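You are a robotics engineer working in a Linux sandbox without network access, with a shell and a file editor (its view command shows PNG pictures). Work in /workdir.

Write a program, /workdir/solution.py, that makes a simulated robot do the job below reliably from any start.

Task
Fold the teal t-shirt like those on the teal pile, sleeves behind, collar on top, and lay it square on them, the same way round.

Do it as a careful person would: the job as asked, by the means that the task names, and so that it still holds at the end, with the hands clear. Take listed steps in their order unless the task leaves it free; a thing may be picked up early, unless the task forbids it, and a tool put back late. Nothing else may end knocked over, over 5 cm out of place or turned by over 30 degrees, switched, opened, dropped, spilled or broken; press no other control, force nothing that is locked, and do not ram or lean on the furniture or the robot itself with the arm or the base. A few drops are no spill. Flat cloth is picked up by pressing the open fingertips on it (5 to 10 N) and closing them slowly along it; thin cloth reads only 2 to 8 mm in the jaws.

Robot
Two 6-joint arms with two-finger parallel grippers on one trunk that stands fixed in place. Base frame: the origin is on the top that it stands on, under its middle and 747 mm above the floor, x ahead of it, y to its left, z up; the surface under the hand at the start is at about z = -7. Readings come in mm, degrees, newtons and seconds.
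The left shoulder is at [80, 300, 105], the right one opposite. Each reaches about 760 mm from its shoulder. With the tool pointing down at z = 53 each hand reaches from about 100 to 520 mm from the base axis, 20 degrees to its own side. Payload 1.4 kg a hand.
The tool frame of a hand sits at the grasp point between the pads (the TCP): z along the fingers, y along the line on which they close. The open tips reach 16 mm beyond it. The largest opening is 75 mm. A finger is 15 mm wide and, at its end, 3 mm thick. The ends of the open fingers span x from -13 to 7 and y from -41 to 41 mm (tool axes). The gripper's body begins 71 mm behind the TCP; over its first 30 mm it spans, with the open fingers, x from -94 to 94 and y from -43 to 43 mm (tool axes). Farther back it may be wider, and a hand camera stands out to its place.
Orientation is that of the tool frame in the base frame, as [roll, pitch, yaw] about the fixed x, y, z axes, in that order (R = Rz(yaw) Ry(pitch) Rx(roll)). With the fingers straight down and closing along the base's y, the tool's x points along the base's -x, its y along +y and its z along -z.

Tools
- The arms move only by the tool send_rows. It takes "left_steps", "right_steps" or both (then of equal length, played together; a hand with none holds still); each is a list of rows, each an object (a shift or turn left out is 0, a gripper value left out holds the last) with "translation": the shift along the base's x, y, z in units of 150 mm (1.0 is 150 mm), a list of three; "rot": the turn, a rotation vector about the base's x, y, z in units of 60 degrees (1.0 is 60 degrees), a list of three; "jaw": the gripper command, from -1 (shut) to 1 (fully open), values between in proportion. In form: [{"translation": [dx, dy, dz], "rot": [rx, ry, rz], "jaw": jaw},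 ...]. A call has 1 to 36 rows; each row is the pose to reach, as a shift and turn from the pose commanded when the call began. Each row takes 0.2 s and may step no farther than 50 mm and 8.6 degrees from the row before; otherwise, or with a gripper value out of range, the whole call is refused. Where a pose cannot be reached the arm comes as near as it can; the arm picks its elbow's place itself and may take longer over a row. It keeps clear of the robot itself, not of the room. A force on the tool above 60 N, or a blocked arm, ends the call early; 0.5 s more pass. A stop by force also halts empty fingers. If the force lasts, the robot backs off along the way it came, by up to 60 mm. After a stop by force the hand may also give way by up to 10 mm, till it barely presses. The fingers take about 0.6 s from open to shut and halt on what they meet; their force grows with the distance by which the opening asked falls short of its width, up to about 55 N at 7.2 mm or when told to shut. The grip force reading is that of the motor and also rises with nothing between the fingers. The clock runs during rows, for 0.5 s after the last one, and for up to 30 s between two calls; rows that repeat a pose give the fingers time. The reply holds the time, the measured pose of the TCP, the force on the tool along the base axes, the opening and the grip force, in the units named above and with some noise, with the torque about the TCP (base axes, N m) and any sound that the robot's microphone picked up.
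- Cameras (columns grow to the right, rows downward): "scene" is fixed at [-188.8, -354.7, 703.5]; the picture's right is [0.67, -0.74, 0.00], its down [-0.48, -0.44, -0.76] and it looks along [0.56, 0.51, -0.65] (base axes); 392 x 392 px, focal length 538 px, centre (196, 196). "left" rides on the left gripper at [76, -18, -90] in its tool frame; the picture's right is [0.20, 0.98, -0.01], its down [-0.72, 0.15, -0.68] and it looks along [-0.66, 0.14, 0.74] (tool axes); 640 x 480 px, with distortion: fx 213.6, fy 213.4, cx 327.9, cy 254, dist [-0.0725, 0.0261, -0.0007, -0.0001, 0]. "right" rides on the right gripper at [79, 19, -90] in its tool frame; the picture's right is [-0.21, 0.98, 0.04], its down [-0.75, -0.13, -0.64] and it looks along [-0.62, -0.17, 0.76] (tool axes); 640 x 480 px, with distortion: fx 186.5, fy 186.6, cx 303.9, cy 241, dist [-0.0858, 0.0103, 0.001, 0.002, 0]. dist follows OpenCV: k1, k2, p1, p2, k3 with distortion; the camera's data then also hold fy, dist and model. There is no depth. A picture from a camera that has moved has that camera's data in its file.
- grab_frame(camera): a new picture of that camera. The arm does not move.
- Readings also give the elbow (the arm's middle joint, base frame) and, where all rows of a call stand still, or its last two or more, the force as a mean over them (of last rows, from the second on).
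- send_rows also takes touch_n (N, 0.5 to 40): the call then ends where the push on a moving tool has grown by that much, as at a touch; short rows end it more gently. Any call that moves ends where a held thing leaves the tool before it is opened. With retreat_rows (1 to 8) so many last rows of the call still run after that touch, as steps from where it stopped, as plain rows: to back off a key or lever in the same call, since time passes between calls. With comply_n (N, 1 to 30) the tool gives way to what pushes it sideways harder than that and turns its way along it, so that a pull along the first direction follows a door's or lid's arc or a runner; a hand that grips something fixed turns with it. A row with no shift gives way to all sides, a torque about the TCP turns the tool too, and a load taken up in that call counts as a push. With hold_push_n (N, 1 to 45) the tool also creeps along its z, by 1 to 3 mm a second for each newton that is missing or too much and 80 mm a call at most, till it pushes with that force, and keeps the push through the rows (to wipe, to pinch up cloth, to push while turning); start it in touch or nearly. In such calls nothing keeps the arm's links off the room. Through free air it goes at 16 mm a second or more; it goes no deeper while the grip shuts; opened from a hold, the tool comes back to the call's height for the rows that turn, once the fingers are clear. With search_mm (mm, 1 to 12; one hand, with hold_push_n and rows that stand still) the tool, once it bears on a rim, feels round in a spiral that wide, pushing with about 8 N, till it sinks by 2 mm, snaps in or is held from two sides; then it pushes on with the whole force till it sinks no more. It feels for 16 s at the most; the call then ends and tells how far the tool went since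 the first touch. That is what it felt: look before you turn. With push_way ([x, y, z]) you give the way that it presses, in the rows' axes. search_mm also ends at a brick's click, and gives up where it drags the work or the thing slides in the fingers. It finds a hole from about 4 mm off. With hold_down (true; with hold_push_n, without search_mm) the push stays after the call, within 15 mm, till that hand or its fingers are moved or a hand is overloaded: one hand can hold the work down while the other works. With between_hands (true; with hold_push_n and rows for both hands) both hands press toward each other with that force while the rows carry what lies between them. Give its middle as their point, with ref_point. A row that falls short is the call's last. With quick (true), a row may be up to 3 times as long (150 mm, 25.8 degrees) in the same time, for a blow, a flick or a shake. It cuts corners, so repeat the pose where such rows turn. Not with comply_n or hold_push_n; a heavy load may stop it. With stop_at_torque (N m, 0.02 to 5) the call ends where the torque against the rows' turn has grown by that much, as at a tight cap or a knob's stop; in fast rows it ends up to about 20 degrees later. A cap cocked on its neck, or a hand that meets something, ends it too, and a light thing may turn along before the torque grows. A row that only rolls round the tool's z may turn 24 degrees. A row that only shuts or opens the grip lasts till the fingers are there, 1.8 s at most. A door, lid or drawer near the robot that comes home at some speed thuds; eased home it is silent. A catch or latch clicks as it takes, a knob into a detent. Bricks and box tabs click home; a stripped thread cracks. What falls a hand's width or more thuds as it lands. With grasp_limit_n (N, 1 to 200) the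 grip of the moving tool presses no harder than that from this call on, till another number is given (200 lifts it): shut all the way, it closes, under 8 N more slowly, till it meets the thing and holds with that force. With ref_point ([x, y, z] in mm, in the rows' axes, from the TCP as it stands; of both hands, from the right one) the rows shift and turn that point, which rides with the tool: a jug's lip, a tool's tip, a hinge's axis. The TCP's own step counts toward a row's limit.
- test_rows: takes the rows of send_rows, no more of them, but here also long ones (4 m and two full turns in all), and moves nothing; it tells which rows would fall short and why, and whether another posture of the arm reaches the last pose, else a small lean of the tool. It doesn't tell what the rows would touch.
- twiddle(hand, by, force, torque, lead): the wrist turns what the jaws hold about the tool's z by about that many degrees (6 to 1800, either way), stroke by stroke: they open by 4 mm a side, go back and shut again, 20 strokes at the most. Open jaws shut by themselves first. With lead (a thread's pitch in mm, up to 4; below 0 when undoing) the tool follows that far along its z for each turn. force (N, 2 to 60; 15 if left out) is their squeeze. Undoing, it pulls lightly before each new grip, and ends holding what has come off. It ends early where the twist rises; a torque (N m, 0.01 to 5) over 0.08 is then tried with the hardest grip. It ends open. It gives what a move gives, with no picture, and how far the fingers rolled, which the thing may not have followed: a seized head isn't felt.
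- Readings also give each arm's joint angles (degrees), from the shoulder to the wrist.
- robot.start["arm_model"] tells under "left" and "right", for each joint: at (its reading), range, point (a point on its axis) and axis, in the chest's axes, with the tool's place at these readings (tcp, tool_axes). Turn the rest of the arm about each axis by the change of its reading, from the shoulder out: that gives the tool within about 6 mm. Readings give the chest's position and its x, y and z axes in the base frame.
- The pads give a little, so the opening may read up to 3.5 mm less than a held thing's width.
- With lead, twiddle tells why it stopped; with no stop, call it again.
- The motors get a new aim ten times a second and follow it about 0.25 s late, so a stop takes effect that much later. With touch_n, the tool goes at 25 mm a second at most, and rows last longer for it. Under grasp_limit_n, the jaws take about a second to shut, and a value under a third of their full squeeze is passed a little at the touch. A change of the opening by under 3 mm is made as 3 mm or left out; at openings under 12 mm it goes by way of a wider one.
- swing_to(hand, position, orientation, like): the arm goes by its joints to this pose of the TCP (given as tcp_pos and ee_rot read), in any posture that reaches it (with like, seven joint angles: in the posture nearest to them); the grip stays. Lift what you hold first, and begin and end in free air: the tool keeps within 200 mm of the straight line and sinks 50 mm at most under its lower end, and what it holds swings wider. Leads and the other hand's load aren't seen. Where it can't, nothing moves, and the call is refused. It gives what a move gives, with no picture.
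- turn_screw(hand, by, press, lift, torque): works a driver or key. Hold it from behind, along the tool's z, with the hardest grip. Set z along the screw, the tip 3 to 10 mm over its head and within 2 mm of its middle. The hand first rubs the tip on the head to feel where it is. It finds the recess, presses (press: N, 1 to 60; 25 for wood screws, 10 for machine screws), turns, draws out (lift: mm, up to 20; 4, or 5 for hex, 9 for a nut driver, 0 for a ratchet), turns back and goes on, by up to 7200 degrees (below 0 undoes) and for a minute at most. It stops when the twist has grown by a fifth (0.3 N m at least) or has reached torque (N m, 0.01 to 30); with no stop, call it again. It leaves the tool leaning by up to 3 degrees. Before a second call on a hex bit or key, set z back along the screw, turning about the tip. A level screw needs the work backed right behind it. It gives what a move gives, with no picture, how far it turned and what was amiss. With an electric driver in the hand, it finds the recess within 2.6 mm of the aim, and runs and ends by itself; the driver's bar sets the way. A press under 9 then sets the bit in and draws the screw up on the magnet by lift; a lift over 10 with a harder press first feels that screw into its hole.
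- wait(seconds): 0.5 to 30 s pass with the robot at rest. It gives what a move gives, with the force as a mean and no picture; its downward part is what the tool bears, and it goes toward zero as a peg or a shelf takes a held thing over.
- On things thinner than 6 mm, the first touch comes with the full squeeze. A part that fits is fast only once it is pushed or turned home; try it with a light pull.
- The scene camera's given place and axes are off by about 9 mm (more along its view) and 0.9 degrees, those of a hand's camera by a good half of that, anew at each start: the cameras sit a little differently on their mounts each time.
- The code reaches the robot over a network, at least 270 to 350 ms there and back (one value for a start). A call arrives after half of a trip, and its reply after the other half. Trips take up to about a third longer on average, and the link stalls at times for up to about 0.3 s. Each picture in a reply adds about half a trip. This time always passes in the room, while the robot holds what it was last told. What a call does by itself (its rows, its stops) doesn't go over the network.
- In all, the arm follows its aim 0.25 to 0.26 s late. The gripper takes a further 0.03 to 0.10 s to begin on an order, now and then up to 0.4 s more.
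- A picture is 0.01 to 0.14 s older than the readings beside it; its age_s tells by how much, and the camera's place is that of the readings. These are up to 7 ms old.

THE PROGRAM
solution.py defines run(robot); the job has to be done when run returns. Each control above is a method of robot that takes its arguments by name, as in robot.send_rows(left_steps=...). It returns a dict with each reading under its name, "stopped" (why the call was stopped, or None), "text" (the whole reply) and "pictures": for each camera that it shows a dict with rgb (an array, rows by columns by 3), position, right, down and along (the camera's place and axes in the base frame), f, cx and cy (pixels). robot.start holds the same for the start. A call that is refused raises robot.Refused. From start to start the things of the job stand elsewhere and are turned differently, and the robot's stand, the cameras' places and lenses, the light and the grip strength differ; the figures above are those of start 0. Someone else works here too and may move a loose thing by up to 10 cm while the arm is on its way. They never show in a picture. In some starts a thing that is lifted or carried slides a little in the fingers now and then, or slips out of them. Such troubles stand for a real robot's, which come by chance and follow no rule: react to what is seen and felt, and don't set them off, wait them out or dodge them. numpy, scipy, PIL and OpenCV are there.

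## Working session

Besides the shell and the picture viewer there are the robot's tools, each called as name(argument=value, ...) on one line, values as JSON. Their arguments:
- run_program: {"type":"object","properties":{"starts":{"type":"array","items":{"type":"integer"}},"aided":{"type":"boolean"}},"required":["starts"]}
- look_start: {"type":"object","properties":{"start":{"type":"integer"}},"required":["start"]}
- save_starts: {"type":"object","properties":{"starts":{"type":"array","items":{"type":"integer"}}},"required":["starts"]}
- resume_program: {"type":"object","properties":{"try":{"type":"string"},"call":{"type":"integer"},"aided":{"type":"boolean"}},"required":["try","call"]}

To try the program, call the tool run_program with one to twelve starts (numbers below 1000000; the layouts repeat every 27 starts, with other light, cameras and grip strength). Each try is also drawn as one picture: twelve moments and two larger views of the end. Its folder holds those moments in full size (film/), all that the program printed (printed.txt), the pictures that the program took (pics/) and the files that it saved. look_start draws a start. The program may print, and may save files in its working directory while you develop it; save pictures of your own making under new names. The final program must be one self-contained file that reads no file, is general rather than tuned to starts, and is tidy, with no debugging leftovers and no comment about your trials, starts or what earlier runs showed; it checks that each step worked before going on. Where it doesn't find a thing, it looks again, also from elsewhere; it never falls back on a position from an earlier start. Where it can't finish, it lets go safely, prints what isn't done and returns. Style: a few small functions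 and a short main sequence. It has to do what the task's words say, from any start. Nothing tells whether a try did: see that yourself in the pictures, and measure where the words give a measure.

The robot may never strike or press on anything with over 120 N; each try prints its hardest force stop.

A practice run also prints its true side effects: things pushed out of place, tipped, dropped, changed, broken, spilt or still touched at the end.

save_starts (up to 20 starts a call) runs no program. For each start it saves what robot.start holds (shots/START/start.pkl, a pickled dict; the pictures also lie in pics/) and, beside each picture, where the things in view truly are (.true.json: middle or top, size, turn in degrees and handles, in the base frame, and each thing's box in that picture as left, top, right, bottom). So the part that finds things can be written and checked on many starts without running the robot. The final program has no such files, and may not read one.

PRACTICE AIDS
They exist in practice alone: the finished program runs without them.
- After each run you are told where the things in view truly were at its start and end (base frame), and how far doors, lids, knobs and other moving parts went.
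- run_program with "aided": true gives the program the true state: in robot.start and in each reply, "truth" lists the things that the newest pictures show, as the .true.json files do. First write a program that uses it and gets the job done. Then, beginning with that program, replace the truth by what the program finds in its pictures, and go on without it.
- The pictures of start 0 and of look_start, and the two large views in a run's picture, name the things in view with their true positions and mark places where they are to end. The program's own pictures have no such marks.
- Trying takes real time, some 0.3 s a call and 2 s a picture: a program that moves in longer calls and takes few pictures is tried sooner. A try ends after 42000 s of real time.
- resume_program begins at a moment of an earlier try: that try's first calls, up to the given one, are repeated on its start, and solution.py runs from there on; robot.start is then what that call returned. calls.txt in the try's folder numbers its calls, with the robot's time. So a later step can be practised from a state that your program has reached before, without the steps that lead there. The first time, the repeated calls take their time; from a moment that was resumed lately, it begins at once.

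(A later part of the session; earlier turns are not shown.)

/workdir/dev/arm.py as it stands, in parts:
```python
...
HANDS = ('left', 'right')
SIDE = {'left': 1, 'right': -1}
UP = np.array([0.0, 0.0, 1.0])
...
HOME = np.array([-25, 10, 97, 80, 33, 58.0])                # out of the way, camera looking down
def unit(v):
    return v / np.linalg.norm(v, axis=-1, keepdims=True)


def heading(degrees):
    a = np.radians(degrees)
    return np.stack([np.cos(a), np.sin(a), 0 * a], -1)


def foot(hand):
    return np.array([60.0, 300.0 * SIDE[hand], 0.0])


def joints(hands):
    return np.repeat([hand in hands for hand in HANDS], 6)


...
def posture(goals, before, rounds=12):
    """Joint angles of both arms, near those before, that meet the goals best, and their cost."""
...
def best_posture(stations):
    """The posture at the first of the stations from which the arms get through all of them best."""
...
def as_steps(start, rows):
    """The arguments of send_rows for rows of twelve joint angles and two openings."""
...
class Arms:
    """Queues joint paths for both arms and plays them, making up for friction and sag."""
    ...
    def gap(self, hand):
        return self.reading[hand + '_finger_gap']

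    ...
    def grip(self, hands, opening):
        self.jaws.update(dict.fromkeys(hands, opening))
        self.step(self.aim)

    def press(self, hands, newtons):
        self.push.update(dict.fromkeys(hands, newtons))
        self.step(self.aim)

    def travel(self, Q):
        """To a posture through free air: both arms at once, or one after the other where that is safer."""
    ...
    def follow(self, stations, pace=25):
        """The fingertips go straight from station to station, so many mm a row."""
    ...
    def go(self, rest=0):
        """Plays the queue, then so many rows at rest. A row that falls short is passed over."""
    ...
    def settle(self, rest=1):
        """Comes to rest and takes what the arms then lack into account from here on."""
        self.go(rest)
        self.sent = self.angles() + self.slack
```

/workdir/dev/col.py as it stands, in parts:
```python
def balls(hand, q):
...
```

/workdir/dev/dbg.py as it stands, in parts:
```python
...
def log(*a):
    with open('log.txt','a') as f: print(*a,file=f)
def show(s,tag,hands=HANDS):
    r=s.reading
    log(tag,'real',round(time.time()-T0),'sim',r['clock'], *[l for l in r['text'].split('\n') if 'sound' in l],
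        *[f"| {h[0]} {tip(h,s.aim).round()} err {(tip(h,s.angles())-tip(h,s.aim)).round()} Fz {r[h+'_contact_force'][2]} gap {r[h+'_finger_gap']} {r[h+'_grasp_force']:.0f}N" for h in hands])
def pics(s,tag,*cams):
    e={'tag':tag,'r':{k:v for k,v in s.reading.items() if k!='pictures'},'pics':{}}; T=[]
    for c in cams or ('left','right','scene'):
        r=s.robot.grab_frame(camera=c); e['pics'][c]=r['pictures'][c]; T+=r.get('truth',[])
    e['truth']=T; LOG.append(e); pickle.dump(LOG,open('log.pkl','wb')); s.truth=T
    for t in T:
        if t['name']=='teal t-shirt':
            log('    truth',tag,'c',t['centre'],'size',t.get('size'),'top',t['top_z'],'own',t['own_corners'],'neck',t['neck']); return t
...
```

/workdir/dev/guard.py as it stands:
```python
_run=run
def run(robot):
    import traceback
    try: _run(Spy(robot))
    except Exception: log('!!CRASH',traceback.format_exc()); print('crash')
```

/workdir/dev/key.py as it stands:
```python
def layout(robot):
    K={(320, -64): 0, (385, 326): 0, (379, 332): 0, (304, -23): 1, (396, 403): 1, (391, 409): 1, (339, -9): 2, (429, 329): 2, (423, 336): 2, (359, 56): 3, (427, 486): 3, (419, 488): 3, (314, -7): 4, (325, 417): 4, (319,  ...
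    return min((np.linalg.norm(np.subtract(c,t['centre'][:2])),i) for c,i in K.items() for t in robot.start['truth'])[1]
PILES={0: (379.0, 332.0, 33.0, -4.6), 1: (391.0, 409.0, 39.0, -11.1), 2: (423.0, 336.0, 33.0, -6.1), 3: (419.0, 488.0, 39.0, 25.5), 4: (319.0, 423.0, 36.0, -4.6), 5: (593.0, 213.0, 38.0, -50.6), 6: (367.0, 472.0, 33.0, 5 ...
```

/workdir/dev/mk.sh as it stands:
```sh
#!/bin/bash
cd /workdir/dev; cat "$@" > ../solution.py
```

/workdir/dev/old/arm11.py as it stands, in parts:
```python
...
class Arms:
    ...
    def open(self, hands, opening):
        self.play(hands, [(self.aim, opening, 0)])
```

View /workdir/dev/m.png

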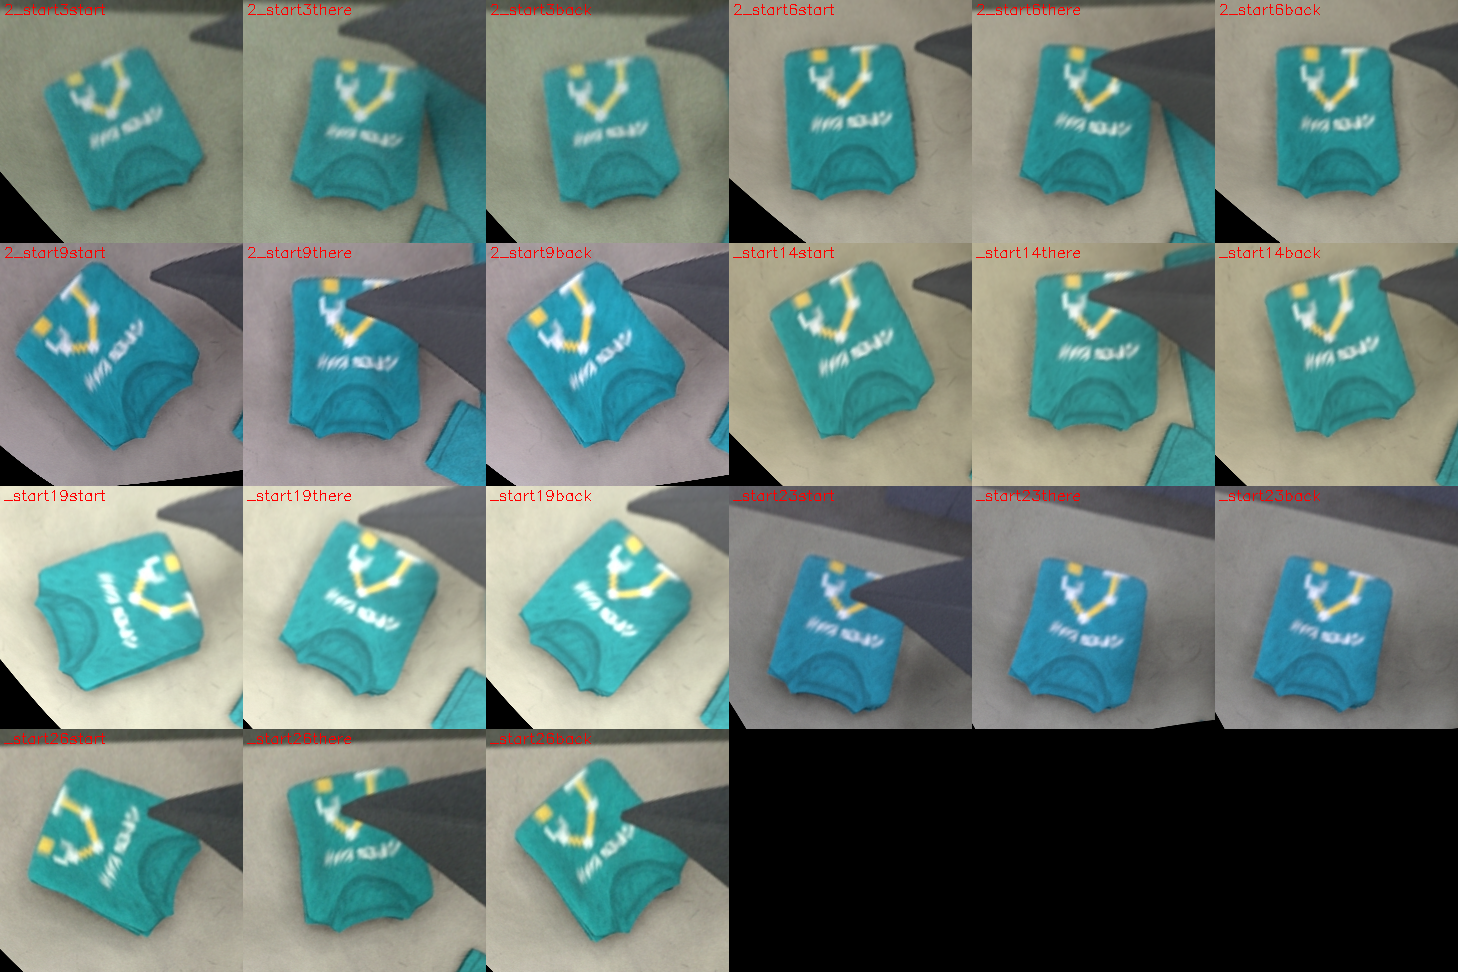

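```bash
cd /workdir/dev && cat > e.py <<'E'
DRY=0
def axes(ang): return heading(ang),heading(ang+90)
def shifted(goals,by): return {h:(p+by,l) for h,(p,l) in goals.items()}
def raised(line,deg): return line*np.cos(np.radians(deg))+UP*np.sin(np.radians(deg))
VIEW=np.array([-15,-22,92,68,105,-85.])
def frame(t,use):
    M=np.array([(0,-166.5),(0,166.5),(-346,252),(-346,-252),(-434.5,0)])[use]
    P=np.array(t['own_corners']+[t['neck']])[use,:2]
    a,c=M-M.mean(0),P-P.mean(0); ang=np.degrees(np.arctan2((a[:,0]*c[:,1]-a[:,1]*c[:,0]).sum(),(a*c).sum()))
    eu,ev=axes(ang)
    return np.r_[np.r_[P.mean(0),Z]-eu*M[:,0].mean()-ev*M[:,1].mean(),ang]
def place(f,u,v,z=0): return f[:3]+u*heading(f[3])+v*heading(f[3]+90)+z*UP
def away(b,tag,left=HOME):
    b.jaws=dict.fromkeys(HANDS,75); b.travel(np.r_[left,HOME]); b.settle(); b.show('away',()); return b.pics(tag)
def pile_now(b,near):
    P=[t for t in b.truth if 'folded' in t['name']]
    if DRY or not P: return near
    t=max(P,key=lambda t:t['centre'][2]); C=np.array(t['corners'])[:,:2]; C=C[np.argsort(C@heading(near[3])[:2])[2:]]; e=C[1]-C[0]
    p=np.r_[t['centre'][:2],near[2],(np.degrees(np.arctan2(e[0],-e[1]))-near[3]+90)%180-90+near[3]]; log('PILE',p,'wanted',near); return p
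def pinch(b,options,gap,force,least=1):
    plans=[best_posture([shifted(o[0],80*UP),o[0],o[0]]+o[1:]) for o in options]; k=int(np.argmin([c for _,c in plans])); g=options[k][0]
    log('plan',k,[round(c) for _,c in plans],plans[k][0][[5,11]].round())
    b.jaws=dict.fromkeys(HANDS,gap); b.travel(plans[k][0]); todo=list(g)
    for n in range(3):
        g={h:g[h] for h in todo}
        b.follow([shifted(g,32*UP)],20); b.go(1); b.show('hover',g); b.settle()
        b.follow([shifted(g,3*UP)],12); b.press(g,force/2); b.press(g,force)
        for i,w in enumerate(np.r_[np.linspace(gap,13,int(gap/8))[1:],0]):
            b.push.update(dict.fromkeys(g,force+.5*(1-i%2))); b.grip(g,w)
        b.go(2); b.show('shut',g); b.pics('shut',*g); b.push.update(dict.fromkeys(g,0))
        todo=[h for h in g if b.gap(h)<least]
        if not todo or n==2: break
        b.grip(todo,gap); force+=3
    return k
def side(b,f,sg,d,V,W=93):
    inw=-sg*heading(f[3]+90); T=V['t']; H=V['H']; L=V['lean']
    def way(hh,hs): return lambda s,z,t=T,lean=0:{hh:(place(f,t-20,sg*(W-s),z),raised(inw,lean)),hs:(place(f,-400-t,sg*(W-s),z),inw)}
    ways=[way(*HANDS),way(*HANDS[::-1])]
    at=ways[pinch(b,[[at(0,0,0),at(H-20,H),at(-d,12,T,L)] for at in ways],38,5)]
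    b.follow([at(10,30,T/2),at(H-20,H)]); b.go(1); b.show('up'); b.pics('up')
    e=min(d,V['taut'])
    b.follow([at(155-e,158),at(118-e,136),at(52-e,60,T,L),at(20-e,32,T,L),at(-d,16,T,L),at(-d-3,9,T/2,L)],20)
    b.grip(HANDS,25); b.follow([at(-d-30,22,T/2,L),at(-d-34,95,T/2)])
    return away(b,'side')
def slide(b,a,c,F=8):
    d=c-a; c=c+np.r_[unit(d[:3]+1e-6)*min(18,2*np.linalg.norm(d[:3])),np.clip(d[3],-13,13)]
    ways=[lambda t,z=0,turn=turn:{'left':(((1-t)*a+t*c)[:3]+UP*z,heading((1-t)*a[3]+t*c[3]+turn))} for turn in (0,90)]
    plans=[best_posture([at(0,70),at(0),at(.5),at(1)]) for at in ways]; k=int(np.argmin([c for _,c in plans])); at=ways[k]; log('plan slide',round(plans[k][1]))
    b.jaws['left']=75; b.travel(np.where(joints(['left']),plans[k][0],b.aim)); b.follow([at(0,35)],20); b.settle()
    b.follow([at(0,0)],12); b.press(['left'],F/2); b.press(['left'],F)
    b.follow([at(t) for t in np.linspace(0,1,9)[1:]],14); b.go(1); b.show('slid',['left'])
    b.press(['left'],0); b.follow([at(1,80)])
def lay(b,f,p,V,W=93):
    L=400; T=V['t2']; along=V['grip']=='u'; v=W-(20 if along else 12)
    def on(f,u,z,t,leans): return {h:(place(f,u,SIDE[h]*(v+t),z),heading(f[3]) if along else raised(-SIDE[h]*heading(f[3]+90),l)) for h,l in zip(HANDS,leans)}
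    u0=-80
    lift=[on(f,-L+10,35,T/2,(0,0)),on(f,-170,260,T,(10,10)),on(f,-120,445,T,(20,20))]
    over=on(p,u0,L+16,T,(0,75))
    down=[on(p,u0+2,L-3,T,(0,75)),on(p,u0+208,197,T,(0,70)),on(p,u0+206,172,T,(0,65))]
    back=[on(p,-28,30,T,(0,35)),on(p,-63,22,T,(0,35)),on(p,-64,12,T/2,(0,35))]
    pinch(b,[[on(f,-L,0,0,(0,0))]+lift[1:]+[over,down[1],back[-1]]],45 if along else 40,6,5)
    b.follow(lift); b.go(2); b.show('up'); b.pics('hang')
    b.follow([over],22); b.go(5); b.show('over'); b.settle(); b.pics('over')
    b.follow(down,18); b.go(); b.show('out'); b.pics('out')
    b.follow(back,18); b.go(); b.show('laid'); b.pics('laid')
    b.grip(HANDS,30); b.follow([on(p,-70,30,T+25,(0,35)),on(p,-70,95,T+35,(0,35))])
def run(robot):
    global Z
    k=layout(robot); b=Arms(robot)
    V=dict(t=10,H=190,lean=25,taut=0,d2=15,t2=6,grip='v')
    V.update({0:{},1:dict(t=4,d2=4),2:dict(t=18),4:dict(taut=25),7:dict(grip='u'),8:dict(t=18,taut=25,d2=25,t2=12),10:dict(lean=0),
              11:dict(grip='u',t2=12),15:dict(t=4,taut=25,d2=25),17:dict(t2=12,H=205),22:dict(d2=35),26:dict(lean=35)}.get(k,{}))
    log('variant',k,V); pile=np.array(PILES[k])
    t=away(b,'start',VIEW); Z=t['centre'][2]; f=frame(t,[0,1,2,3,4])
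    y=place(f,-300,0)[1]; sg=1 if y<0 else -1; d=np.clip(abs(y)+30,25,110)
    t=side(b,f,sg,d,V); f=np.r_[place(f,0,sg*d),f[3]]
    if not DRY: log('predicted',f); f=frame(t,[0,3,4] if sg>0 else [1,2,4]); log('is',f)
    t=side(b,f,-sg,V['d2'],V); f=np.r_[place(f,0,-sg*V['d2']),f[3]]
    if not DRY: log('predicted',f); f[:2]=(np.array(t['neck'])+434.5*heading(f[3]))[:2]; log('is',f)
    goal=np.r_[400,max(290,place(f,-100,0)[1]+260),pile[2],-8]
    for s in np.linspace(0,1,11):
        p=pile+s*(goal-pile)
        if np.linalg.norm((place(p,128,-85)-foot('right'))[:2])<735 and np.linalg.norm((place(p,-80,-85)-foot('right'))[:2])<640 and abs(p[3])<25: break
    log('plan fraction',round(s,1))
    if s: slide(b,pile,p); away(b,'slid',VIEW); p=pile_now(b,p)
    lay(b,f,p,V)
    away(b,'end',VIEW); p=pile_now(b,p)
    b.travel(np.r_[[10,-25,100,80,88,-10],HOME]); b.go(1); b.pics('end2','left')
    if s:
        slide(b,p+[0,0,14,0],pile+[0,0,14,0]); away(b,'back',VIEW); pile_now(b,pile)
E
sed -i 's/self.go(rest)$/self.go(rest)/' arm.py; ./mk.sh arm.py dbg.py key.py e.py guard.py; python3 fake.py 0 1 2 4 7 8 10 11 15 17 22 26 3 6 9 14 19 20; grep -A20 CRASH /tmp/fk/log.txt
```

```text
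0 sim 122 cpu 5 [(34, 35, 'arms')] 0 [135, 209] [ 29.0  87.0] 1 [121, 101] [ 79.0  25.0] fraction 0.0 0 [144] [ 71.0  51.0]
1 sim 146 cpu 5 [] 0 [85, 166] [ 28.0  80.0] 0 [99, 121] [ 37.0  61.0] fraction 0.5 slide 0 0 [165] [ 74.0  49.0] slide 0
2 sim 122 cpu 4 [(12, 33, 'floor'), (16, 23, 'arms'), (22, 26, 'mast')] 1 [210, 194] [ 56.0  32.0] 1 [174, 81] [ 75.0  26.0] fraction 0.0 0 [157] [ 40.0  69.0]
4 sim 149 cpu 5 [(19, 29, 'arms'), (26, 31, 'arms')] 0 [67, 188] [ 28.0  75.0] 0 [100, 174] [ 38.0  56.0] fraction 0.3 slide 0 0 [171] [ 75.0  49.0] slide 0
7 sim 159 cpu 5 [(50, 30, 'arms')] 1 [163, 147] [ 61.0  35.0] 1 [172, 72] [ 81.0  29.0] fraction 0.4 slide 0 0 [680] [-28.0 -14.0] slide 0
8 sim 154 cpu 5 [] 0 [171, 368] [ 40.0  46.0] 0 [61, 211] [  32.0 -106.0] fraction 0.5 slide 0 0 [180] [ 73.0  34.0] slide 0
10 sim 157 cpu 6 [(26, 28, 'arms')] 0 [86, 171] [  32.0 -105.0] 0 [115, 260] [  39.0 -112.0] fraction 0.6 slide 0 0 [171] [ 71.0  40.0] slide 0
11 sim 128 cpu 5 [(47, 31, 'floor'), (57, 35, 'mast')] 0 [121, 386] [ 30.0  63.0] 0 [185, 247] [ 34.0  57.0] fraction 0.0 0 [500] [-17.0 -34.0]
15 sim 157 cpu 5 [(19, 22, 'arms'), (26, 35, 'arms'), (34, 29, 'arms')] 0 [66, 173] [ 30.0  80.0] 0 [146, 188] [  40.0 -103.0] fraction 0.6 slide 0 0 [175] [ 67.0  37.0] slide 0
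17 sim 128 cpu 5 [(50, 33, 'arms')] 1 [183, 166] [ 62.0  36.0] 1 [168, 94] [ 81.0  29.0] fraction 0.0 0 [169] [ 52.0 -98.0]
22 sim 160 cpu 6 [(22, 25, 'mast')] 0 [130, 350] [ 40.0  48.0] 0 [46, 210] [  32.0 -108.0] fraction 0.4 slide 0 0 [176] [ 73.0  34.0] slide 0
26 sim 175 cpu 6 [(19, 27, 'arms'), (28, 26, 'mast'), (36, 42, 'arms'), (58, 26, 'arms')] 0 [126, 190] [ 27.0  81.0] 1 [142, 95] [ 82.0  28.0] fraction 0.8 slide 0 0 [167] [ 56.0 -99.0] slide 0
3 sim 162 cpu 6 [] 0 [167, 295] [ 34.0  44.0] 0 [53, 224] [  30.0 -112.0] fraction 0.8 slide 1 0 [168] [ 79.0  31.0] slide 0
6 sim 166 cpu 5 [] 0 [185, 573] [  45.0 -112.0] 0 [37, 264] [  35.0 -112.0] fraction 0.6 slide 0 0 [183] [ 88.0  26.0] slide 0
9 sim 175 cpu 6 [] 0 [80, 355] [  24.0 -107.0] 1 [205, 167] [-105.0   16.0] fraction 0.8 slide 0 0 [163] [ 62.0  36.0] slide 0
14 sim 160 cpu 5 [(11, 29, 'floor')] 0 [179, 201] [ 34.0  42.0] 0 [49, 240] [  30.0 -112.0] fraction 0.7 slide 0 0 [164] [ 78.0  32.0] slide 0
19 sim 152 cpu 5 [] 0 [135, 158] [ 24.0  76.0] 1 [132, 92] [ 78.0  25.0] fraction 0.8 slide 0 0 [157] [ 76.0  56.0] slide 0
20 sim 159 cpu 5 [(15, 31, 'arms'), (31, 23, 'arms'), (51, 31, 'arms'), (59, 38, 'mast')] 1 [154, 99] [ 79.0  28.0] 0 [126, 129] [ 26.0  82.0] fraction 0.4 slide 0 0 [179] [ 64.0  50.0] slide 0
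```

```bash
cd /workdir/dev && cat old/col.py | head -50; cat t10.py | head -40; python3 - <<'E'
import pickle
d=pickle.load(open('/workdir/runs/009_start19/col.pkl','rb')); print(len(d)); print(d[0]); print(d[1])
E
```

```text
def balls(hand, q):
    p, R = fk(hand, q)
    a = np.radians(-SIDE[hand] * q[0])
    out = np.array([np.cos(a), np.sin(a), 0])
    way = lambda d: out * np.sin(np.radians(d)) + UP * np.cos(np.radians(d))
    shoulder = np.array([60, 300 * SIDE[hand], 105]) + 20 * out
    elbow = shoulder + UPPER * way(q[1])
    crank = elbow + 60 * way(q[1] + q[2] - 90)
    wrist = elbow + FORE * way(q[1] + q[2] - CRANK)
    palm = p - R @ TCP_OFF
    links = [(shoulder, elbow, 45), (elbow, crank, 45), (crank, wrist, 40), (wrist, palm, 40), (palm, palm + 50 * way(q[1]+q[2]+q[3]-90), 35), (palm, p + R @ [-44, 0, -90], 45),
             (p + R @ [-30, 0, -60], p, 20), (p + R @ [0, 0, -120], p + R @ [80, -16 * SIDE[hand], -92], 20)]
    return np.vstack([np.c_[np.linspace(a, b, 6), np.full(6, r)] for a, b, r in links])
TRUNK = np.array([[0, 0, z, 50 if z < 50 else 35 if z < 110 else 22] for z in range(0, 700, 25)], float)
def clearance(a, b):
    return (np.linalg.norm(a[:, None, :3] - b[:, :3], axis=2) - a[:, None, 3] - b[:, 3]).min()
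def room(Q):
    B={h:balls(h,Q[h]) for h in HANDS}
    return min(clearance(B['left'],B['right']),*[clearance(TRUNK,B[h])+25 for h in HANDS])
def transit(b,goals,gap=None,hold=0):
    def worst(plan):
        Q=dict(b.aim); w=[]
        for grp in plan:
            A=dict(Q)
            for t in np.linspace(.08,.92,11):
                for h in grp: Q[h]=A[h]*(1-t)+goals[h]*t
                w.append(room(Q))
            for h in grp: Q[h]=goals[h]
        return min(min(w),80)
    hs=list(goals); plan=max([[hs],[[h] for h in hs],[[h] for h in hs[::-1]]],key=worst)
    if worst(plan)<50: log('tight',plan,round(worst(plan)))
    for grp in plan: b.joints({h:goals[h] for h in grp},gap=gap,hold=hold)
exec(open('dev/lib.py').read()); exec(open('dev/mot.py').read()); exec(open('dev/col.py').read())
import re,collections
C=collections.defaultdict(list); free=[]
for d in runs(9):
    for P,r in pickle.load(open(d+'/col.pkl','rb')):
        if isinstance(r,str): C[r[:50]].append(0); continue
        m=sorted((int(a),b) for a,b in re.findall(r'\(row (\d+): ([^;]*);',r['text']))
        def cl(k):
            B={h:balls(h,P[h][k]) for h in HANDS}
            a,b=B['left'],B['right']; D=np.linalg.norm(a[:, None, :3] - b[:, :3], axis=2) - a[:, None, 3] - b[:, 3]; i,j=np.unravel_index(D.argmin(),D.shape)
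            return D.min(),min(clearance(TRUNK,B[h]) for h in HANDS),min(i,j)//6,max(i,j)//6
        n=m[0][0]-1 if m else 36
        if m: C[m[0][1]].append(cl(n))
        if n: free.append(np.min([cl(k) for k in range(max(0,n-6),n)],0))
for k,v in C.items():
    v=np.array(v); print(k,len(v))
    if v.ndim>1:
        print(np.percentile(v[:,:2],[0,10,50,90,97,100],axis=0).T)
        if 'other' in k: print(v[np.argsort(-v[:,0])[:12]].T)
print(np.percentile(np.array(free)[:,:2],[0,10,50],axis=0).T)
for i in range(27):
    t=truth(i); c=np.array(t[-1]['corners'])[:,:2]; d=np.linalg.norm(c-np.roll(c,-1,0),axis=1); k=np.argmin(abs(d-186)); a,b=c[k],c[(k+1)%4]; eu=np.array(t[-1]['centre'][:2])-(a+b)/2
    print(i,a.astype(int),b.astype(int),round(np.degrees(np.arctan2(eu[1],eu[0]))),round(np.linalg.norm(b-[60,-300])),round(np.linalg.norm(a-[60,300])),end=' | ')
60
({'left': array([[-11.29831032,  18.02106613,  87.22772416,  80.31061449,
         41.61850257,  62.68622557],
       [ -5.62288463,  21.34350051,  83.17991498,  80.43927523,
         45.18840322,  64.62732376],
       [ -1.26797733,  23.89289407,  80.07392175,  80.53800008,
         47.92768433,  66.11678079],
       [  2.40337935,  26.04213227,  77.45544833,  80.62122898,
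         50.23700513,  67.37245115],
       [  5.63790952,  27.93564913,  75.14852694,  80.69455512,
         52.2715576 ,  68.47871894],
       [  8.56214832,  29.64751922,  73.06291058,  80.76084701,
         54.11093363,  69.47886147],
       [ 11.25126342,  31.22174624,  71.1449884 ,  80.8218087 ,
         55.80241446,  70.39858746],
       [ 13.75423074,  32.68700102,  69.35982996,  80.87855045,
         57.37680643,  71.25464753],
       [ 16.10506903,  34.0631984 ,  67.68317249,  80.93184347,
         58.8555077 ,  72.05867672],
       [ 18.32854717,  35.36483824,  66.09735044,  80.98224926,
         60.25409813,  72.81914644],
       [ 20.44336365,  36.60286678,  64.58902771,  81.03019172,
         61.58433926,  73.54245191],
       [ 22.46404534,  37.78578815,  63.14784349,  81.07600016,
         62.85536866,  74.23356158],
       [ 24.40214469,  38.92036523,  61.7655584 ,  81.11993647,
         64.07445292,  74.89642659],
       [ 26.26702839,  40.01208135,  60.43549193,  81.162213  ,
         65.24748379,  75.53425053],
       [ 28.06641593,  41.06545555,  59.15213843,  81.20300475,
         66.3793169 ,  76.1496736 ],
       [ 29.80675871,  42.08426453,  57.91089666,  81.24245796,
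         67.47401026,  76.74490229],
       [ 31.49351378,  43.0717029 ,  56.70787453,  81.28069635,
         68.53499641,  77.32180303],
       [ 33.1313461 ,  44.03050153,  55.53974493,  81.31782568,
         69.56520965,  77.88197129],
       [ 34.72428065,  44.96301669,  54.40363719,  81.35393717,
         70.56718173,  78.4267837 ],
       [ 36.27581905,  45.87129825,  53.29705387,  81.38911023,
         71.5431152 ,  78.95743788],
       [ 37.78903009,  46.75714271,  52.21780627,  81.42341442,
         72.49494038,  79.47498341],
       [ 39.26662119,  47.622135  ,  51.16396341,  81.4569111 ,
         73.42436026,  79.98034628],
       [ 40.71099527,  48.46768181,  50.13381149,  81.48965477,
         74.33288629,  80.47434833],
       [ 42.12429664,  49.29503844,  49.12582116,  81.52169402,
         75.22186726,  80.95772295],
       [ 43.50844838,  50.10533067,  48.13862082,  81.55307245,
         76.09251283,  81.43112787],
       [ 44.86518303,  50.89957273,  47.17097482,  81.58382935,
         76.94591276,  81.89515565],
       [ 46.19606801,  51.67868222,  46.22176524,  81.61400024,
         77.78305298,  82.35034237],
       [ 47.50252685,  52.44349248,  45.28997679,  81.64361739,
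         78.60482892,  82.79717491],
       [ 48.78585704,  53.19476306,  44.37468409,  81.67271022,
         79.4120567 ,  83.23609704],
       [ 50.04724512,  53.93318856,  43.47504087,  81.70130563,
         80.20548267,  83.66751456],
       [ 51.28777949,  54.65940617,  42.59027086,  81.72942829,
         80.98579144,  84.09179975],
       [ 52.50846147,  55.37400204,  41.71965991,  81.7571009 ,
         81.75361286,  84.50929505],
       [ 53.71021471,  56.07751689,  40.86254926,  81.7843444 ,
         82.50952791,  84.92031638],
       [ 54.89389338,  56.77045077,  40.0183297 ,  81.81117815,
         83.25407386,  85.32515589],
       [ 56.06028929,  57.45326719,  39.1864365 ,  81.83762011,
         83.98774879,  85.72408438],
       [ 57.21013806,  58.1263968 ,  38.36634499,  81.86368694,
         84.71101539,  86.11735344]]), 'right': array([[-19.15549611,  11.15690956,  91.50504377,  80.55765559,
         39.4961309 ,  58.02712949],
       [-16.73462333,  11.6361172 ,  89.22895838,  80.7886441 ,
         42.18691642,  58.0383669 ],
       [-14.87702232,  12.00382615,  87.48245663,  80.96588782,
         44.25162877,  58.04698966],
       [-13.31099222,  12.31381913,  86.01008754,  81.11531119,
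         45.9922618 ,  58.05425899],
       [-11.93129201,  12.58692843,  84.71290434,  81.24695581,
         47.52579028,  58.06066339],
       [-10.68394767,  12.83383811,  83.54016108,  81.36597165,
         48.91220601,  58.06645341],
       [ -9.53689617,  13.060895  ,  82.46171235,  81.47541802,
         50.18714684,  58.07177789],
       [ -8.46924667,  13.27223439,  81.45791675,  81.5772882 ,
         51.37383284,  58.07673379],
       [ -7.46648833,  13.47072869,  80.51513131,  81.67296678,
         52.4883927 ,  58.08138848],
       [ -6.51805592,  13.65846927,  79.62342268,  81.76346182,
         53.54256962,  58.08579099],
       [ -5.61597351,  13.83703494,  78.77529195,  81.84953436,
         54.54522878,  58.08997835],
       [ -4.75404464,  14.00765229,  77.96491325,  81.93177564,
         55.50325754,  58.09397932],
       [ -3.92734155,  14.17129676,  77.18765356,  82.01065583,
         56.42213305,  58.09781678],
       [ -3.13186885,  14.32875922,  76.43975644,  82.08655617,
         57.30629617,  58.10150927],
       [ -2.36433377,  14.48069148,  75.71812604,  82.15979082,
         58.15940679,  58.10507207],
       [ -1.62198444,  14.62763826,  75.02017509,  82.23062237,
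         58.9845236 ,  58.10851797],
       [ -0.90249313,  14.77006034,  74.34371506,  82.29927291,
         59.78423386,  58.11185776],
       [ -0.20387   ,  14.90835159,  73.68687513,  82.36593231,
         60.56074926,  58.11510069],
       [  0.47560183,  15.04285188,  73.0480411 ,  82.43076437,
         61.31597812,  58.11825472],
       [  1.13741598,  15.17385686,  72.42580868,  82.49391163,
         62.05158056,  58.12132678],
       [  1.78288147,  15.30162565,  71.81894714,  82.55549897,
         62.76901157,  58.12432295],
       [  2.41315315,  15.42638686,  71.22637071,  82.61563658,
         63.46955475,  58.1272486 ],
       [  3.02925599,  15.54834336,  70.6471157 ,  82.67442227,
         64.15434935,  58.13010848],
       [  3.63210466,  15.66767622,  70.08032216,  82.73194331,
         64.82441201,  58.13290683],
       [  4.22251945,  15.78454782,  69.52521886,  82.78827796,
         65.4806545 ,  58.13564746],
       [  4.80123938,  15.89910445,  68.98111097,  82.84349675,
         66.12389822,  58.13833381],
       [  5.36893304,  16.01147844,  68.44736988,  82.89766346,
         66.75488631,  58.14096898],
       [  5.92620766,  16.12179   ,  67.92342471,  82.95083603,
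         67.37429369,  58.14355578],
       [  6.47361666,  16.23014867,  67.4087551 ,  83.00306727,
         67.9827355 ,  58.14609679],
       [  7.01166618,  16.33665466,  66.90288521,  83.05440547,
         68.5807743 ,  58.14859435],
       [  7.54082047,  16.44139985,  66.40537854,  83.10489494,
         69.16892612,  58.15105062],
       [  8.06150666,  16.54446879,  65.91583351,  83.15457641,
         69.74766568,  58.15346759],
       [  8.57411873,  16.64593947,  65.43387971,  83.20348749,
         70.31743091,  58.15584707],
       [  9.07902103,  16.74588402,  64.95917457,  83.25166294,
         70.87862678,  58.15819077],
       [  9.5765513 ,  16.84436929,  64.49140055,  83.29913498,
         71.43162868,  58.16050024],
       [ 10.06702334,  16.94145739,  64.03026263,  83.34593356,
         71.9767854 ,  58.16277696]])}, {'stopped': None, 'text': 'left hand would fall short: row 30, 31, 32 (row 30: the arm would meet the other arm; short by 7.0 mm and 1.0 degrees; another posture of the arm reaches the last pose)', 'left hand would fall short': 'row 30, 31, 32 (row 30: the arm would meet the other arm; short by 7.0 mm and 1.0 degrees; another posture of the arm reaches the last pose)', 'truth': [{'name': 'teal t-shirt', 'centre': [327.0, -19.0, 0.0], 'corners': [[560.0, 146.0, 0.0], [214.0, 234.0, 1.0], [211.0, -270.0, 1.0], [558.0, -187.0, 0.0]], 'top_z': 6.0, 'own_corners': [[558.0, -187.0, 0.0], [560.0, 146.0, 0.0], [214.0, 234.0, 1.0], [211.0, -270.0, 1.0]], 'lies_open': 1.0, 'neck': [125.0, -18.0, 0.0]}, {'name': 'folded teal t-shirt', 'centre': [375.0, 420.0, 28.0], 'corners': [[434.0, 535.0, 33.0], [258.0, 472.0, 35.0], [350.0, 290.0, 30.0], [481.0, 337.0, 30.0]], 'top_z': 38.0}, {'name': 'folded teal t-shirt', 'centre': [372.0, 412.0, 8.0], 'corners':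 [[435.0, 524.0, 15.0], [258.0, 469.0, 16.0], [341.0, 284.0, 11.0], [474.0, 325.0, 10.0]], 'top_z': 18.0}], 'pictures': {}})
({'left': array([[ -16.39088244,   11.40714719,   90.86290525,   80.61283668,
          39.91144411,   29.53644447],
       [ -12.82486919,   11.99000664,   88.32083737,   80.86668194,
          42.77425799,   17.74645373],
       [ -10.08857098,   12.43725043,   86.37024008,   81.06146426,
          44.97097235,    8.69967565],
       [  -7.78176488,   12.81429438,   84.7258105 ,   81.22567335,
          46.82288821,    1.07288893],
       [  -5.74942791,   13.14647677,   83.27703895,   81.37034447,
          48.45445885,   -5.64644505],
       [  -3.91205485,   13.44679261,   81.96724935,   81.50113715,
          49.92951145,  -11.72118732],
       [  -2.22241593,   13.72296152,   80.76277351,   81.62141344,
          51.28596231,  -17.30748937],
       [  -0.64973838,   13.98001328,   79.64167474,   81.73336388,
          52.54851598,  -22.50709254],
       [   0.82735268,   14.22144157,   78.58871574,   81.83851003,
          53.73433232,  -27.3906666 ],
       [   2.22442013,   14.44979013,   77.59280237,   81.93795973,
          54.8559053 ,  -32.00966579],
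       [   3.55321272,   14.66697926,   76.6455594 ,   82.03254931,
          55.92266686,  -36.4029339 ],
       [   4.82285804,   14.87450086,   75.74048016,   82.12292852,
          56.9419447 ,  -40.6006487 ],
       [   6.04061479,   15.07354135,   74.87239019,   82.20961406,
          57.91956612,  -44.62680896],
       [   7.21236831,   15.26506268,   74.03709409,   82.29302488,
          58.8602559 ,  -48.50087282],
       [   8.34296893,   15.44985764,   73.23113423,   82.37350624,
          59.76790793,  -52.23887656],
       [   9.43647023,   15.62858876,   72.45162099,   82.4513467 ,
          60.64577643,  -55.85422213],
       [  10.49630104,   15.8018165 ,   71.6961101 ,   82.52679035,
          61.49661408,  -59.35824595],
       [  11.52539243,   15.97001992,   70.9625121 ,   82.60004582,
          62.32277398,  -62.76063881],
       [  12.52627343,   16.1336124 ,   70.24902417,   82.67129314,
          63.12628642,  -66.06976215],
       [  13.50114417,   16.29295355,   69.5540779 ,   82.74068893,
          63.90891769,  -69.29289011],
       [  14.45193288,   16.44835852,   68.87629875,   82.80837046,
          64.67221578,  -72.43639778],
       [  15.38034067,   16.60010536,   68.21447405,   82.8744588 ,
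          65.41754636,  -75.50590946],
       [  16.28787738,   16.74844086,   67.56752752,   82.93906145,
          66.14612152,  -78.50641689],
       [  17.17589031,   16.89358522,   66.93449871,   83.0022743 ,
          66.8590229 ,  -81.44237465],
       [  18.04558779,   17.03573595,   66.31452624,   83.06418338,
          67.55722054,  -84.31777767],
       [  18.89805843,   17.17507098,   65.7068341 ,   83.12486617,
          68.24158837,  -87.13622509],
       [  19.73428706,   17.31175128,   65.11072023,   83.18439278,
          68.91291704,  -89.90097305],
       [  20.55516814,   17.44592305,   64.52554703,   83.24282688,
          69.57192462,  -92.61497874],
       [  21.3615169 ,   17.57771953,   63.95073332,   83.3002265 ,
          70.21926557,  -95.28093755],
       [  22.15407887,   17.70726258,   63.38574767,   83.35664471,
          70.85553843,  -97.90131433],
       [  22.93353794,   17.83466398,   62.83010255,   83.4121302 ,
          71.4812922 , -100.47837014],
       [  23.70052325,   17.96002657,   62.28334947,   83.46672775,
          72.09703197, -103.01418508],
       [  24.45561515,   18.08344519,   61.74507473,   83.52047868,
          72.70322365, -105.51067791],
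       [  25.19935034,   18.20500758,   61.21489572,   83.57342118,
          73.30029811, -107.96962307],
       [  25.93222634,   18.32479505,   60.69245781,   83.62559067,
          73.88865476, -110.39266545],
       [  26.65470535,   18.44288314,   60.17743149,   83.67702006,
          74.46866464, -112.7813332 ]]), 'right': array([[-13.37196847,  20.53896148,  86.07167736,  70.73720084,
         37.16845035,  34.35828364],
       [ -8.5554801 ,  24.90434227,  81.5450179 ,  66.9004238 ,
         38.89507902,  24.56556408],
       [ -4.85965859,  28.25401675,  78.07158994,  63.95636123,
         40.2199678 ,  17.05134608],
       [ -1.74393693,  31.07792297,  75.14335471,  61.47440168,
         41.33690071,  10.71656728],
       [  1.00106896,  33.56583429,  72.56352769,  59.28775141,
         42.32093835,   5.13551511],
       [  3.48274397,  35.81507806,  70.23118578,  57.31086846,
         43.21057638,   0.08985827],
       [  5.76487968,  37.88347117,  68.08637604,  55.49293697,
         44.02868299,  -4.55010206],
       [  7.8890398 ,  39.80868453,  66.09003581,  53.8008476 ,
         44.79015805,  -8.86887183],
       [  9.8840946 ,  41.61688445,  64.21503207,  52.21160251,
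         45.50535106, -12.92514909],
       [ 11.77106435,  43.32712246,  62.44160944,  50.70845714,
         46.18179743, -16.7616715 ],
       [ 13.56581765,  44.95378092,  60.7548542 ,  49.27877067,
         46.82518578, -20.41070257],
       [ 15.28068282,  46.5080335 ,  59.14317988,  47.91272246,
         47.4399356 , -23.89730784],
       [ 16.92546393,  47.99876602,  57.59737235,  46.60250267,
         48.02956149, -27.24142058],
       [ 18.50811008,  49.43318309,  56.10996086,  45.34177909,
         48.59691306, -30.45920266],
       [ 20.03517248,  50.81722232,  54.6747884 ,  44.12533311,
         49.1443388 , -33.56397375],
       [ 21.51212614,  52.15584594,  53.28670943,  42.94880335,
         49.67380142, -36.56686545],
       [ 22.94360223,  53.45325139,  51.94137143,  41.80850067,
         50.1869611 , -39.47729373],
       [ 24.3335597 ,  54.7130268 ,  50.63505371,  40.7012714 ,
         50.68523707, -42.30330775],
       [ 25.68541437,  55.93826808,  49.36454597,  39.62439452,
         51.16985384, -45.05185248],
       [ 27.00213791,  57.13166858,  48.12705538,  38.57550282,
         51.6418767 , -47.72896978],
       [ 28.28633469,  58.29558875,  46.92013427,  37.55252169,
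         52.10223928, -50.33995479],
       [ 29.54030237,  59.43211104,  45.74162324,  36.55362083,
         52.55176523, -52.88947902],
       [ 30.76608019,  60.54308371,  44.58960577,  35.57717579,
         52.99118561, -55.3816886 ],
       [ 31.96548794,  61.63015611,  43.46237156,  34.62173693,
         53.42115277, -57.82028346],
       [ 33.14015767,  62.69480742,  42.35838678,  33.68600419,
         53.84225177, -60.20858181],
       [ 34.2915597 ,  63.73837026,  41.27626959,  32.76880632,
         54.2550097 , -62.54957307],
       [ 35.42102423,  64.76205025,  40.21476982,  31.86908369,
         54.6599034 , -64.84596175],
       [ 36.52975935,  65.76694233,  39.17275208,  30.98587395,
         55.05736598, -67.10020412],
       [ 37.6188662 ,  66.75404449,  38.1491815 ,  30.11829994,
         55.44779215, -69.31453893],
       [ 38.68935171,  67.72426938,  37.14311172,  29.26555953,
         55.83154289, -71.4910135 ],
       [ 39.74213959,  68.67845418,  36.15367464,  28.42691693,
         56.20894933, -73.63150584],
       [ 40.7780796 ,  69.61736906,  35.18007161,  27.6016952 ,
         56.5803161 , -75.73774367],
       [ 41.79795561,  70.54172448,  34.22156595,  26.78926993,
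         56.9459242 , -77.81132072],
       [ 42.80249251,  71.45217744,  33.27747637,  25.98906368,
         57.30603349, -79.85371082],
       [ 43.79236228,  72.34933697,  32.34717134,  25.20054114,
         57.66088486, -81.86628021],
       [ 44.76818921,  73.23376891,  31.43006414,  24.42320503,
         58.01070212, -83.85029817]])}, {'stopped': None, 'text': 'left hand would fall short: row 22, 23, 24, 25, 26, 27, 28, 29, 30, 31, 32, 33, 34, 35, 36 (row 22: joint 4 at its end (1 is at the shoulder); short by 7.0 mm and 338.0 degrees; another posture of the arm reaches the last pose)\nright hand would fall short: row 23, 24, 25, 26, 27, 28, 29, 30, 31, 32, 33, 34, 35, 36 (row 23: joint 6 at its end (1 is at the shoulder); short by 9.0 mm and 188.0 degrees; another posture of the arm reaches the last pose)', 'left hand would fall short': 'row 22, 23, 24, 25, 26, 27, 28, 29, 30, 31, 32, 33, 34, 35, 36 (row 22: joint 4 at its end (1 is at the shoulder); short by 7.0 mm and 338.0 degrees; another posture of the arm reaches the last pose)', 'right hand would fall short': 'row 23, 24, 25, 26, 27, 28, 29, 30, 31, 32, 33, 34, 35, 36 (row 23: joint 6 at its end (1 is at the shoulder); short by 9.0 mm and 188.0 degrees; another posture of the arm reaches the last pose)', 'truth': [{'name': 'teal t-shirt', 'centre': [327.0, -19.0, 0.0], 'corners': [[560.0, 146.0, 0.0], [214.0, 234.0, 1.0], [211.0, -270.0, 1.0], [558.0, -187.0, 0.0]], 'top_z': 6.0, 'own_corners': [[558.0, -187.0, 0.0], [560.0, 146.0, 0.0], [214.0, 234.0, 1.0], [211.0, -270.0, 1.0]], 'lies_open': 1.0, 'neck': [125.0, -18.0, 0.0]}, {'name': 'folded teal t-shirt', 'centre': [375.0, 420.0, 28.0], 'corners': [[434.0, 535.0, 33.0], [258.0, 472.0, 35.0], [350.0, 290.0, 30.0], [481.0, 337.0, 30.0]], 'top_z': 38.0}, {'name':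 'folded teal t-shirt', 'centre': [372.0, 412.0, 8.0], 'corners': [[435.0, 524.0, 15.0], [258.0, 469.0, 16.0], [341.0, 284.0, 11.0], [474.0, 325.0, 10.0]], 'top_z': 18.0}], 'pictures': {}})
```

View /workdir/runs/012_start9/film.png

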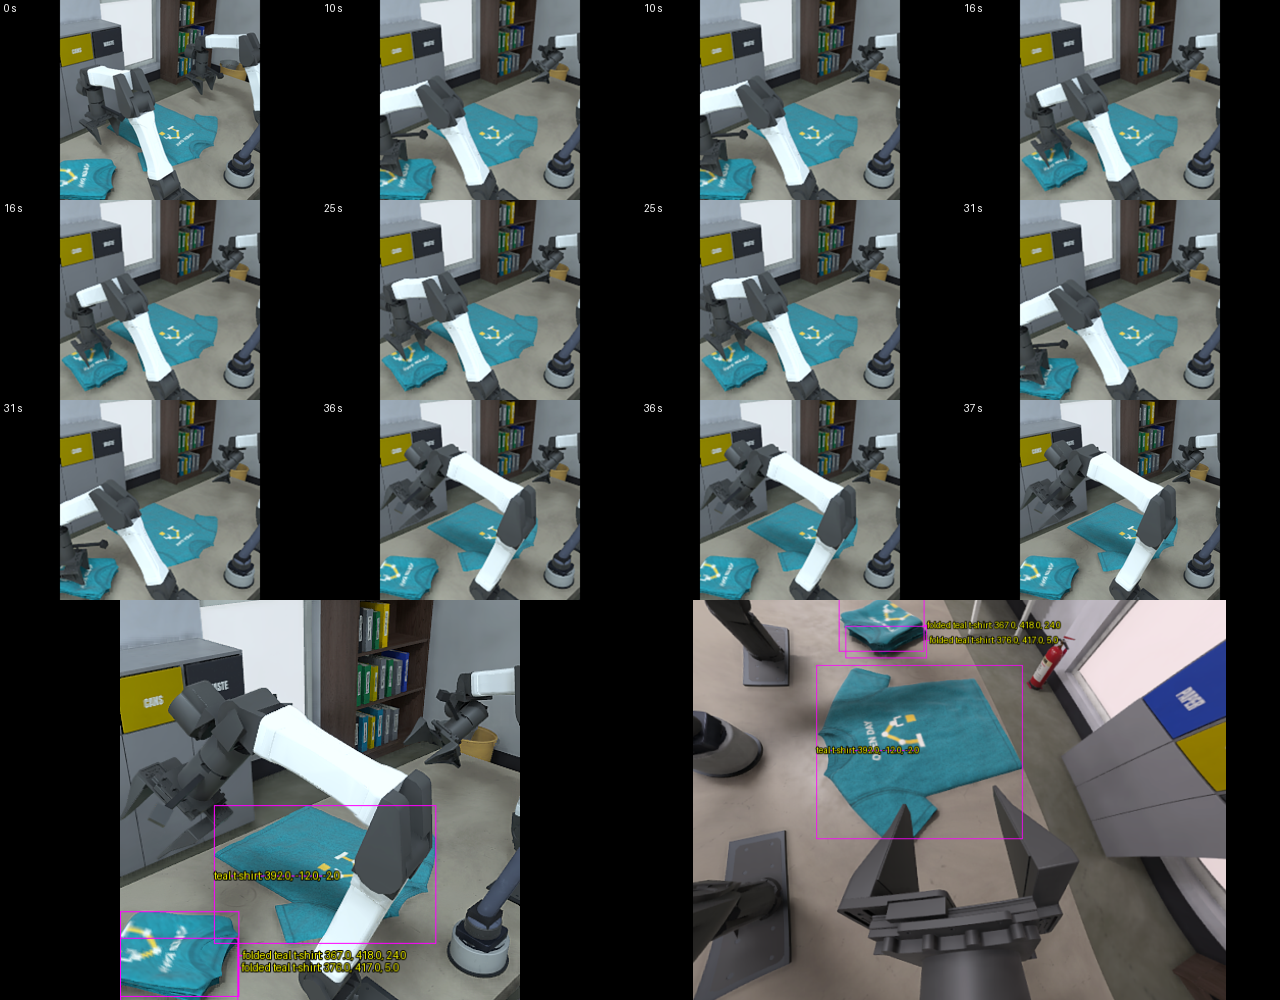

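```bash
cd /workdir/dev && cp e.py e13.py && cat > p.py <<'E'
def run(robot):
    global crowding
    rng=np.random.default_rng(layout(robot)); b=Arms(robot); b.jaws=dict.fromkeys(HANDS,38); b.travel(np.r_[HOME,HOME]); b.go(1)
    crowding=lambda balls:np.zeros((len(balls['left']),1)); out=[]; t0=time.time()
    while time.time()-t0<330:
        hs,hh=rng.permutation(HANDS); y=rng.uniform(-150,150); z=rng.choice([0,rng.uniform(0,200)]); x=rng.uniform(110,230); kind=rng.choice(4,p=[.5,.15,.2,.15])
        line=lambda:unit(heading(90+rng.normal()*18)+UP*rng.normal()*.15)
        G={hs:(np.array([x,y,z]),line()),hh:(np.array([x+380,y,z]),line())}
        if kind==1:
            c=np.array([rng.uniform(130,500),rng.uniform(-100,350),rng.uniform(0,450)]); G={h:(c+[0,SIDE[h]*80,0],unit(line()+UP*rng.uniform(-.3,1))) for h in HANDS}
        if kind==3: G[hs]=(np.array([x,SIDE[hs]*rng.uniform(0,60),z*.5]),line())
        seed={}
        for h in HANDS:
            dx,dy,_=G[h][0]-foot(h); far=np.hypot(dx,dy)/500; seed[h]=[-SIDE[h]*np.degrees(np.arctan2(dy,dx)),70*far-30,150-80*far,55,90,rng.choice([-80,80])]
        Q=posture(G,np.hstack([seed[h] for h in HANDS]),30)[0]; j=6*HANDS.index(hh); A=Q.copy()
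        if kind<2: A[j]-=30; B=Q.copy(); B[j]+=15
        else:
            A[j:j+6]=HOME; p,l=G[hs]
            B=posture({hs:(p+([-110,0,0] if kind==2 else [-20,SIDE[hs]*150,0]),l)},A,30)[0]
        P=np.vstack([np.linspace(b.sent,A,11)[1:],np.linspace(A,B,27)[1:]])
        try: out.append((kind,P,robot.r.test_rows(**as_steps(b.sent,np.c_[P,np.full((36,2),38)]))['text']))
        except robot.Refused as e: log(e)
    pickle.dump(out,open('col.pkl','wb'))
E
./mk.sh arm.py dbg.py key.py p.py guard.py
```

```text
(no output)
```

run_program(starts=[0,9,3,14], aided=true)

```text
start 0: the program ran to its end; ended at 184 s after 475 calls; force stops 0; side effects: none; picture: runs/013_start0/film.png
truly, at the start (base frame, mm): teal t-shirt middle [320.0, -64.0, -5.0], its own corners (two of the hem, then the upper outer ends) [[555.0, -226.0, -6.0], [548.0, 107.0, -5.0], [201.0, 186.0, -5.0], [210.0, -318.0, -5.0]], the middle of its top edge [117.0, -68.0, -6.0], 100% lying open; folded teal t-shirt middle [379.0, 332.0, 22.0]; folded teal t-shirt middle [385.0, 326.0, 2.0]
truly, at the end (base frame, mm): teal t-shirt middle [320.0, -64.0, -5.0], its own corners (two of the hem, then the upper outer ends) [[555.0, -226.0, -6.0], [548.0, 107.0, -5.0], [201.0, 186.0, -5.0], [210.0, -318.0, -5.0]], the middle of its top edge [117.0, -68.0, -6.0], 100% lying open; folded teal t-shirt middle [379.0, 332.0, 22.0]; folded teal t-shirt middle [385.0, 326.0, 2.0]

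start 9: the program ran to its end; ended at 172 s after 457 calls; force stops 0; side effects: none; picture: runs/013_start9/film.png
truly, at the start (base frame, mm): teal t-shirt middle [392.0, -12.0, -2.0], its own corners (two of the hem, then the upper outer ends) [[638.0, -156.0, -2.0], [607.0, 175.0, -2.0], [254.0, 229.0, -1.0], [301.0, -273.0, -1.0]], the middle of its top edge [190.0, -30.0, -2.0], 100% lying open; folded teal t-shirt middle [357.0, 432.0, 26.0]; folded teal t-shirt middle [366.0, 433.0, 6.0]
truly, at the end (base frame, mm): teal t-shirt middle [392.0, -12.0, -2.0], its own corners (two of the hem, then the upper outer ends) [[638.0, -156.0, -2.0], [607.0, 175.0, -2.0], [254.0, 229.0, -1.0], [301.0, -273.0, -1.0]], the middle of its top edge [190.0, -30.0, -2.0], 100% lying open; folded teal t-shirt middle [357.0, 432.0, 26.0]; folded teal t-shirt middle [366.0, 433.0, 6.0]

start 3: the program ran to its end; ended at 160 s after 469 calls; force stops 0; side effects: none; picture: runs/013_start3/film.png
truly, at the start (base frame, mm): teal t-shirt middle [359.0, 56.0, 1.0], its own corners (two of the hem, then the upper outer ends) [[618.0, -64.0, 1.0], [556.0, 263.0, 1.0], [200.0, 283.0, 2.0], [294.0, -213.0, 2.0]], the middle of its top edge [160.0, 18.0, 1.0], 100% lying open; folded teal t-shirt middle [419.0, 488.0, 29.0]; folded teal t-shirt middle [427.0, 486.0, 9.0]
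truly, at the end (base frame, mm): teal t-shirt middle [359.0, 56.0, 1.0], its own corners (two of the hem, then the upper outer ends) [[618.0, -64.0, 1.0], [556.0, 263.0, 1.0], [200.0, 283.0, 2.0], [294.0, -213.0, 2.0]], the middle of its top edge [160.0, 18.0, 1.0], 100% lying open; folded teal t-shirt middle [419.0, 488.0, 29.0]; folded teal t-shirt middle [427.0, 486.0, 9.0]

start 14: the program ran to its end; ended at 170 s after 462 calls; force stops 0; side effects: none; picture: runs/013_start14/film.png
truly, at the start (base frame, mm): teal t-shirt middle [357.0, 45.0, -5.0], its own corners (two of the hem, then the upper outer ends) [[615.0, -77.0, -6.0], [555.0, 251.0, -5.0], [199.0, 272.0, -5.0], [291.0, -224.0, -5.0]], the middle of its top edge [158.0, 8.0, -6.0], 100% lying open; folded teal t-shirt middle [386.0, 462.0, 23.0]; folded teal t-shirt middle [394.0, 459.0, 3.0]
truly, at the end (base frame, mm): teal t-shirt middle [357.0, 45.0, -5.0], its own corners (two of the hem, then the upper outer ends) [[615.0, -77.0, -6.0], [555.0, 251.0, -5.0], [199.0, 272.0, -5.0], [291.0, -224.0, -5.0]], the middle of its top edge [158.0, 8.0, -6.0], 100% lying open; folded teal t-shirt middle [386.0, 462.0, 23.0]; folded teal t-shirt middle [394.0, 459.0, 3.0]
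```

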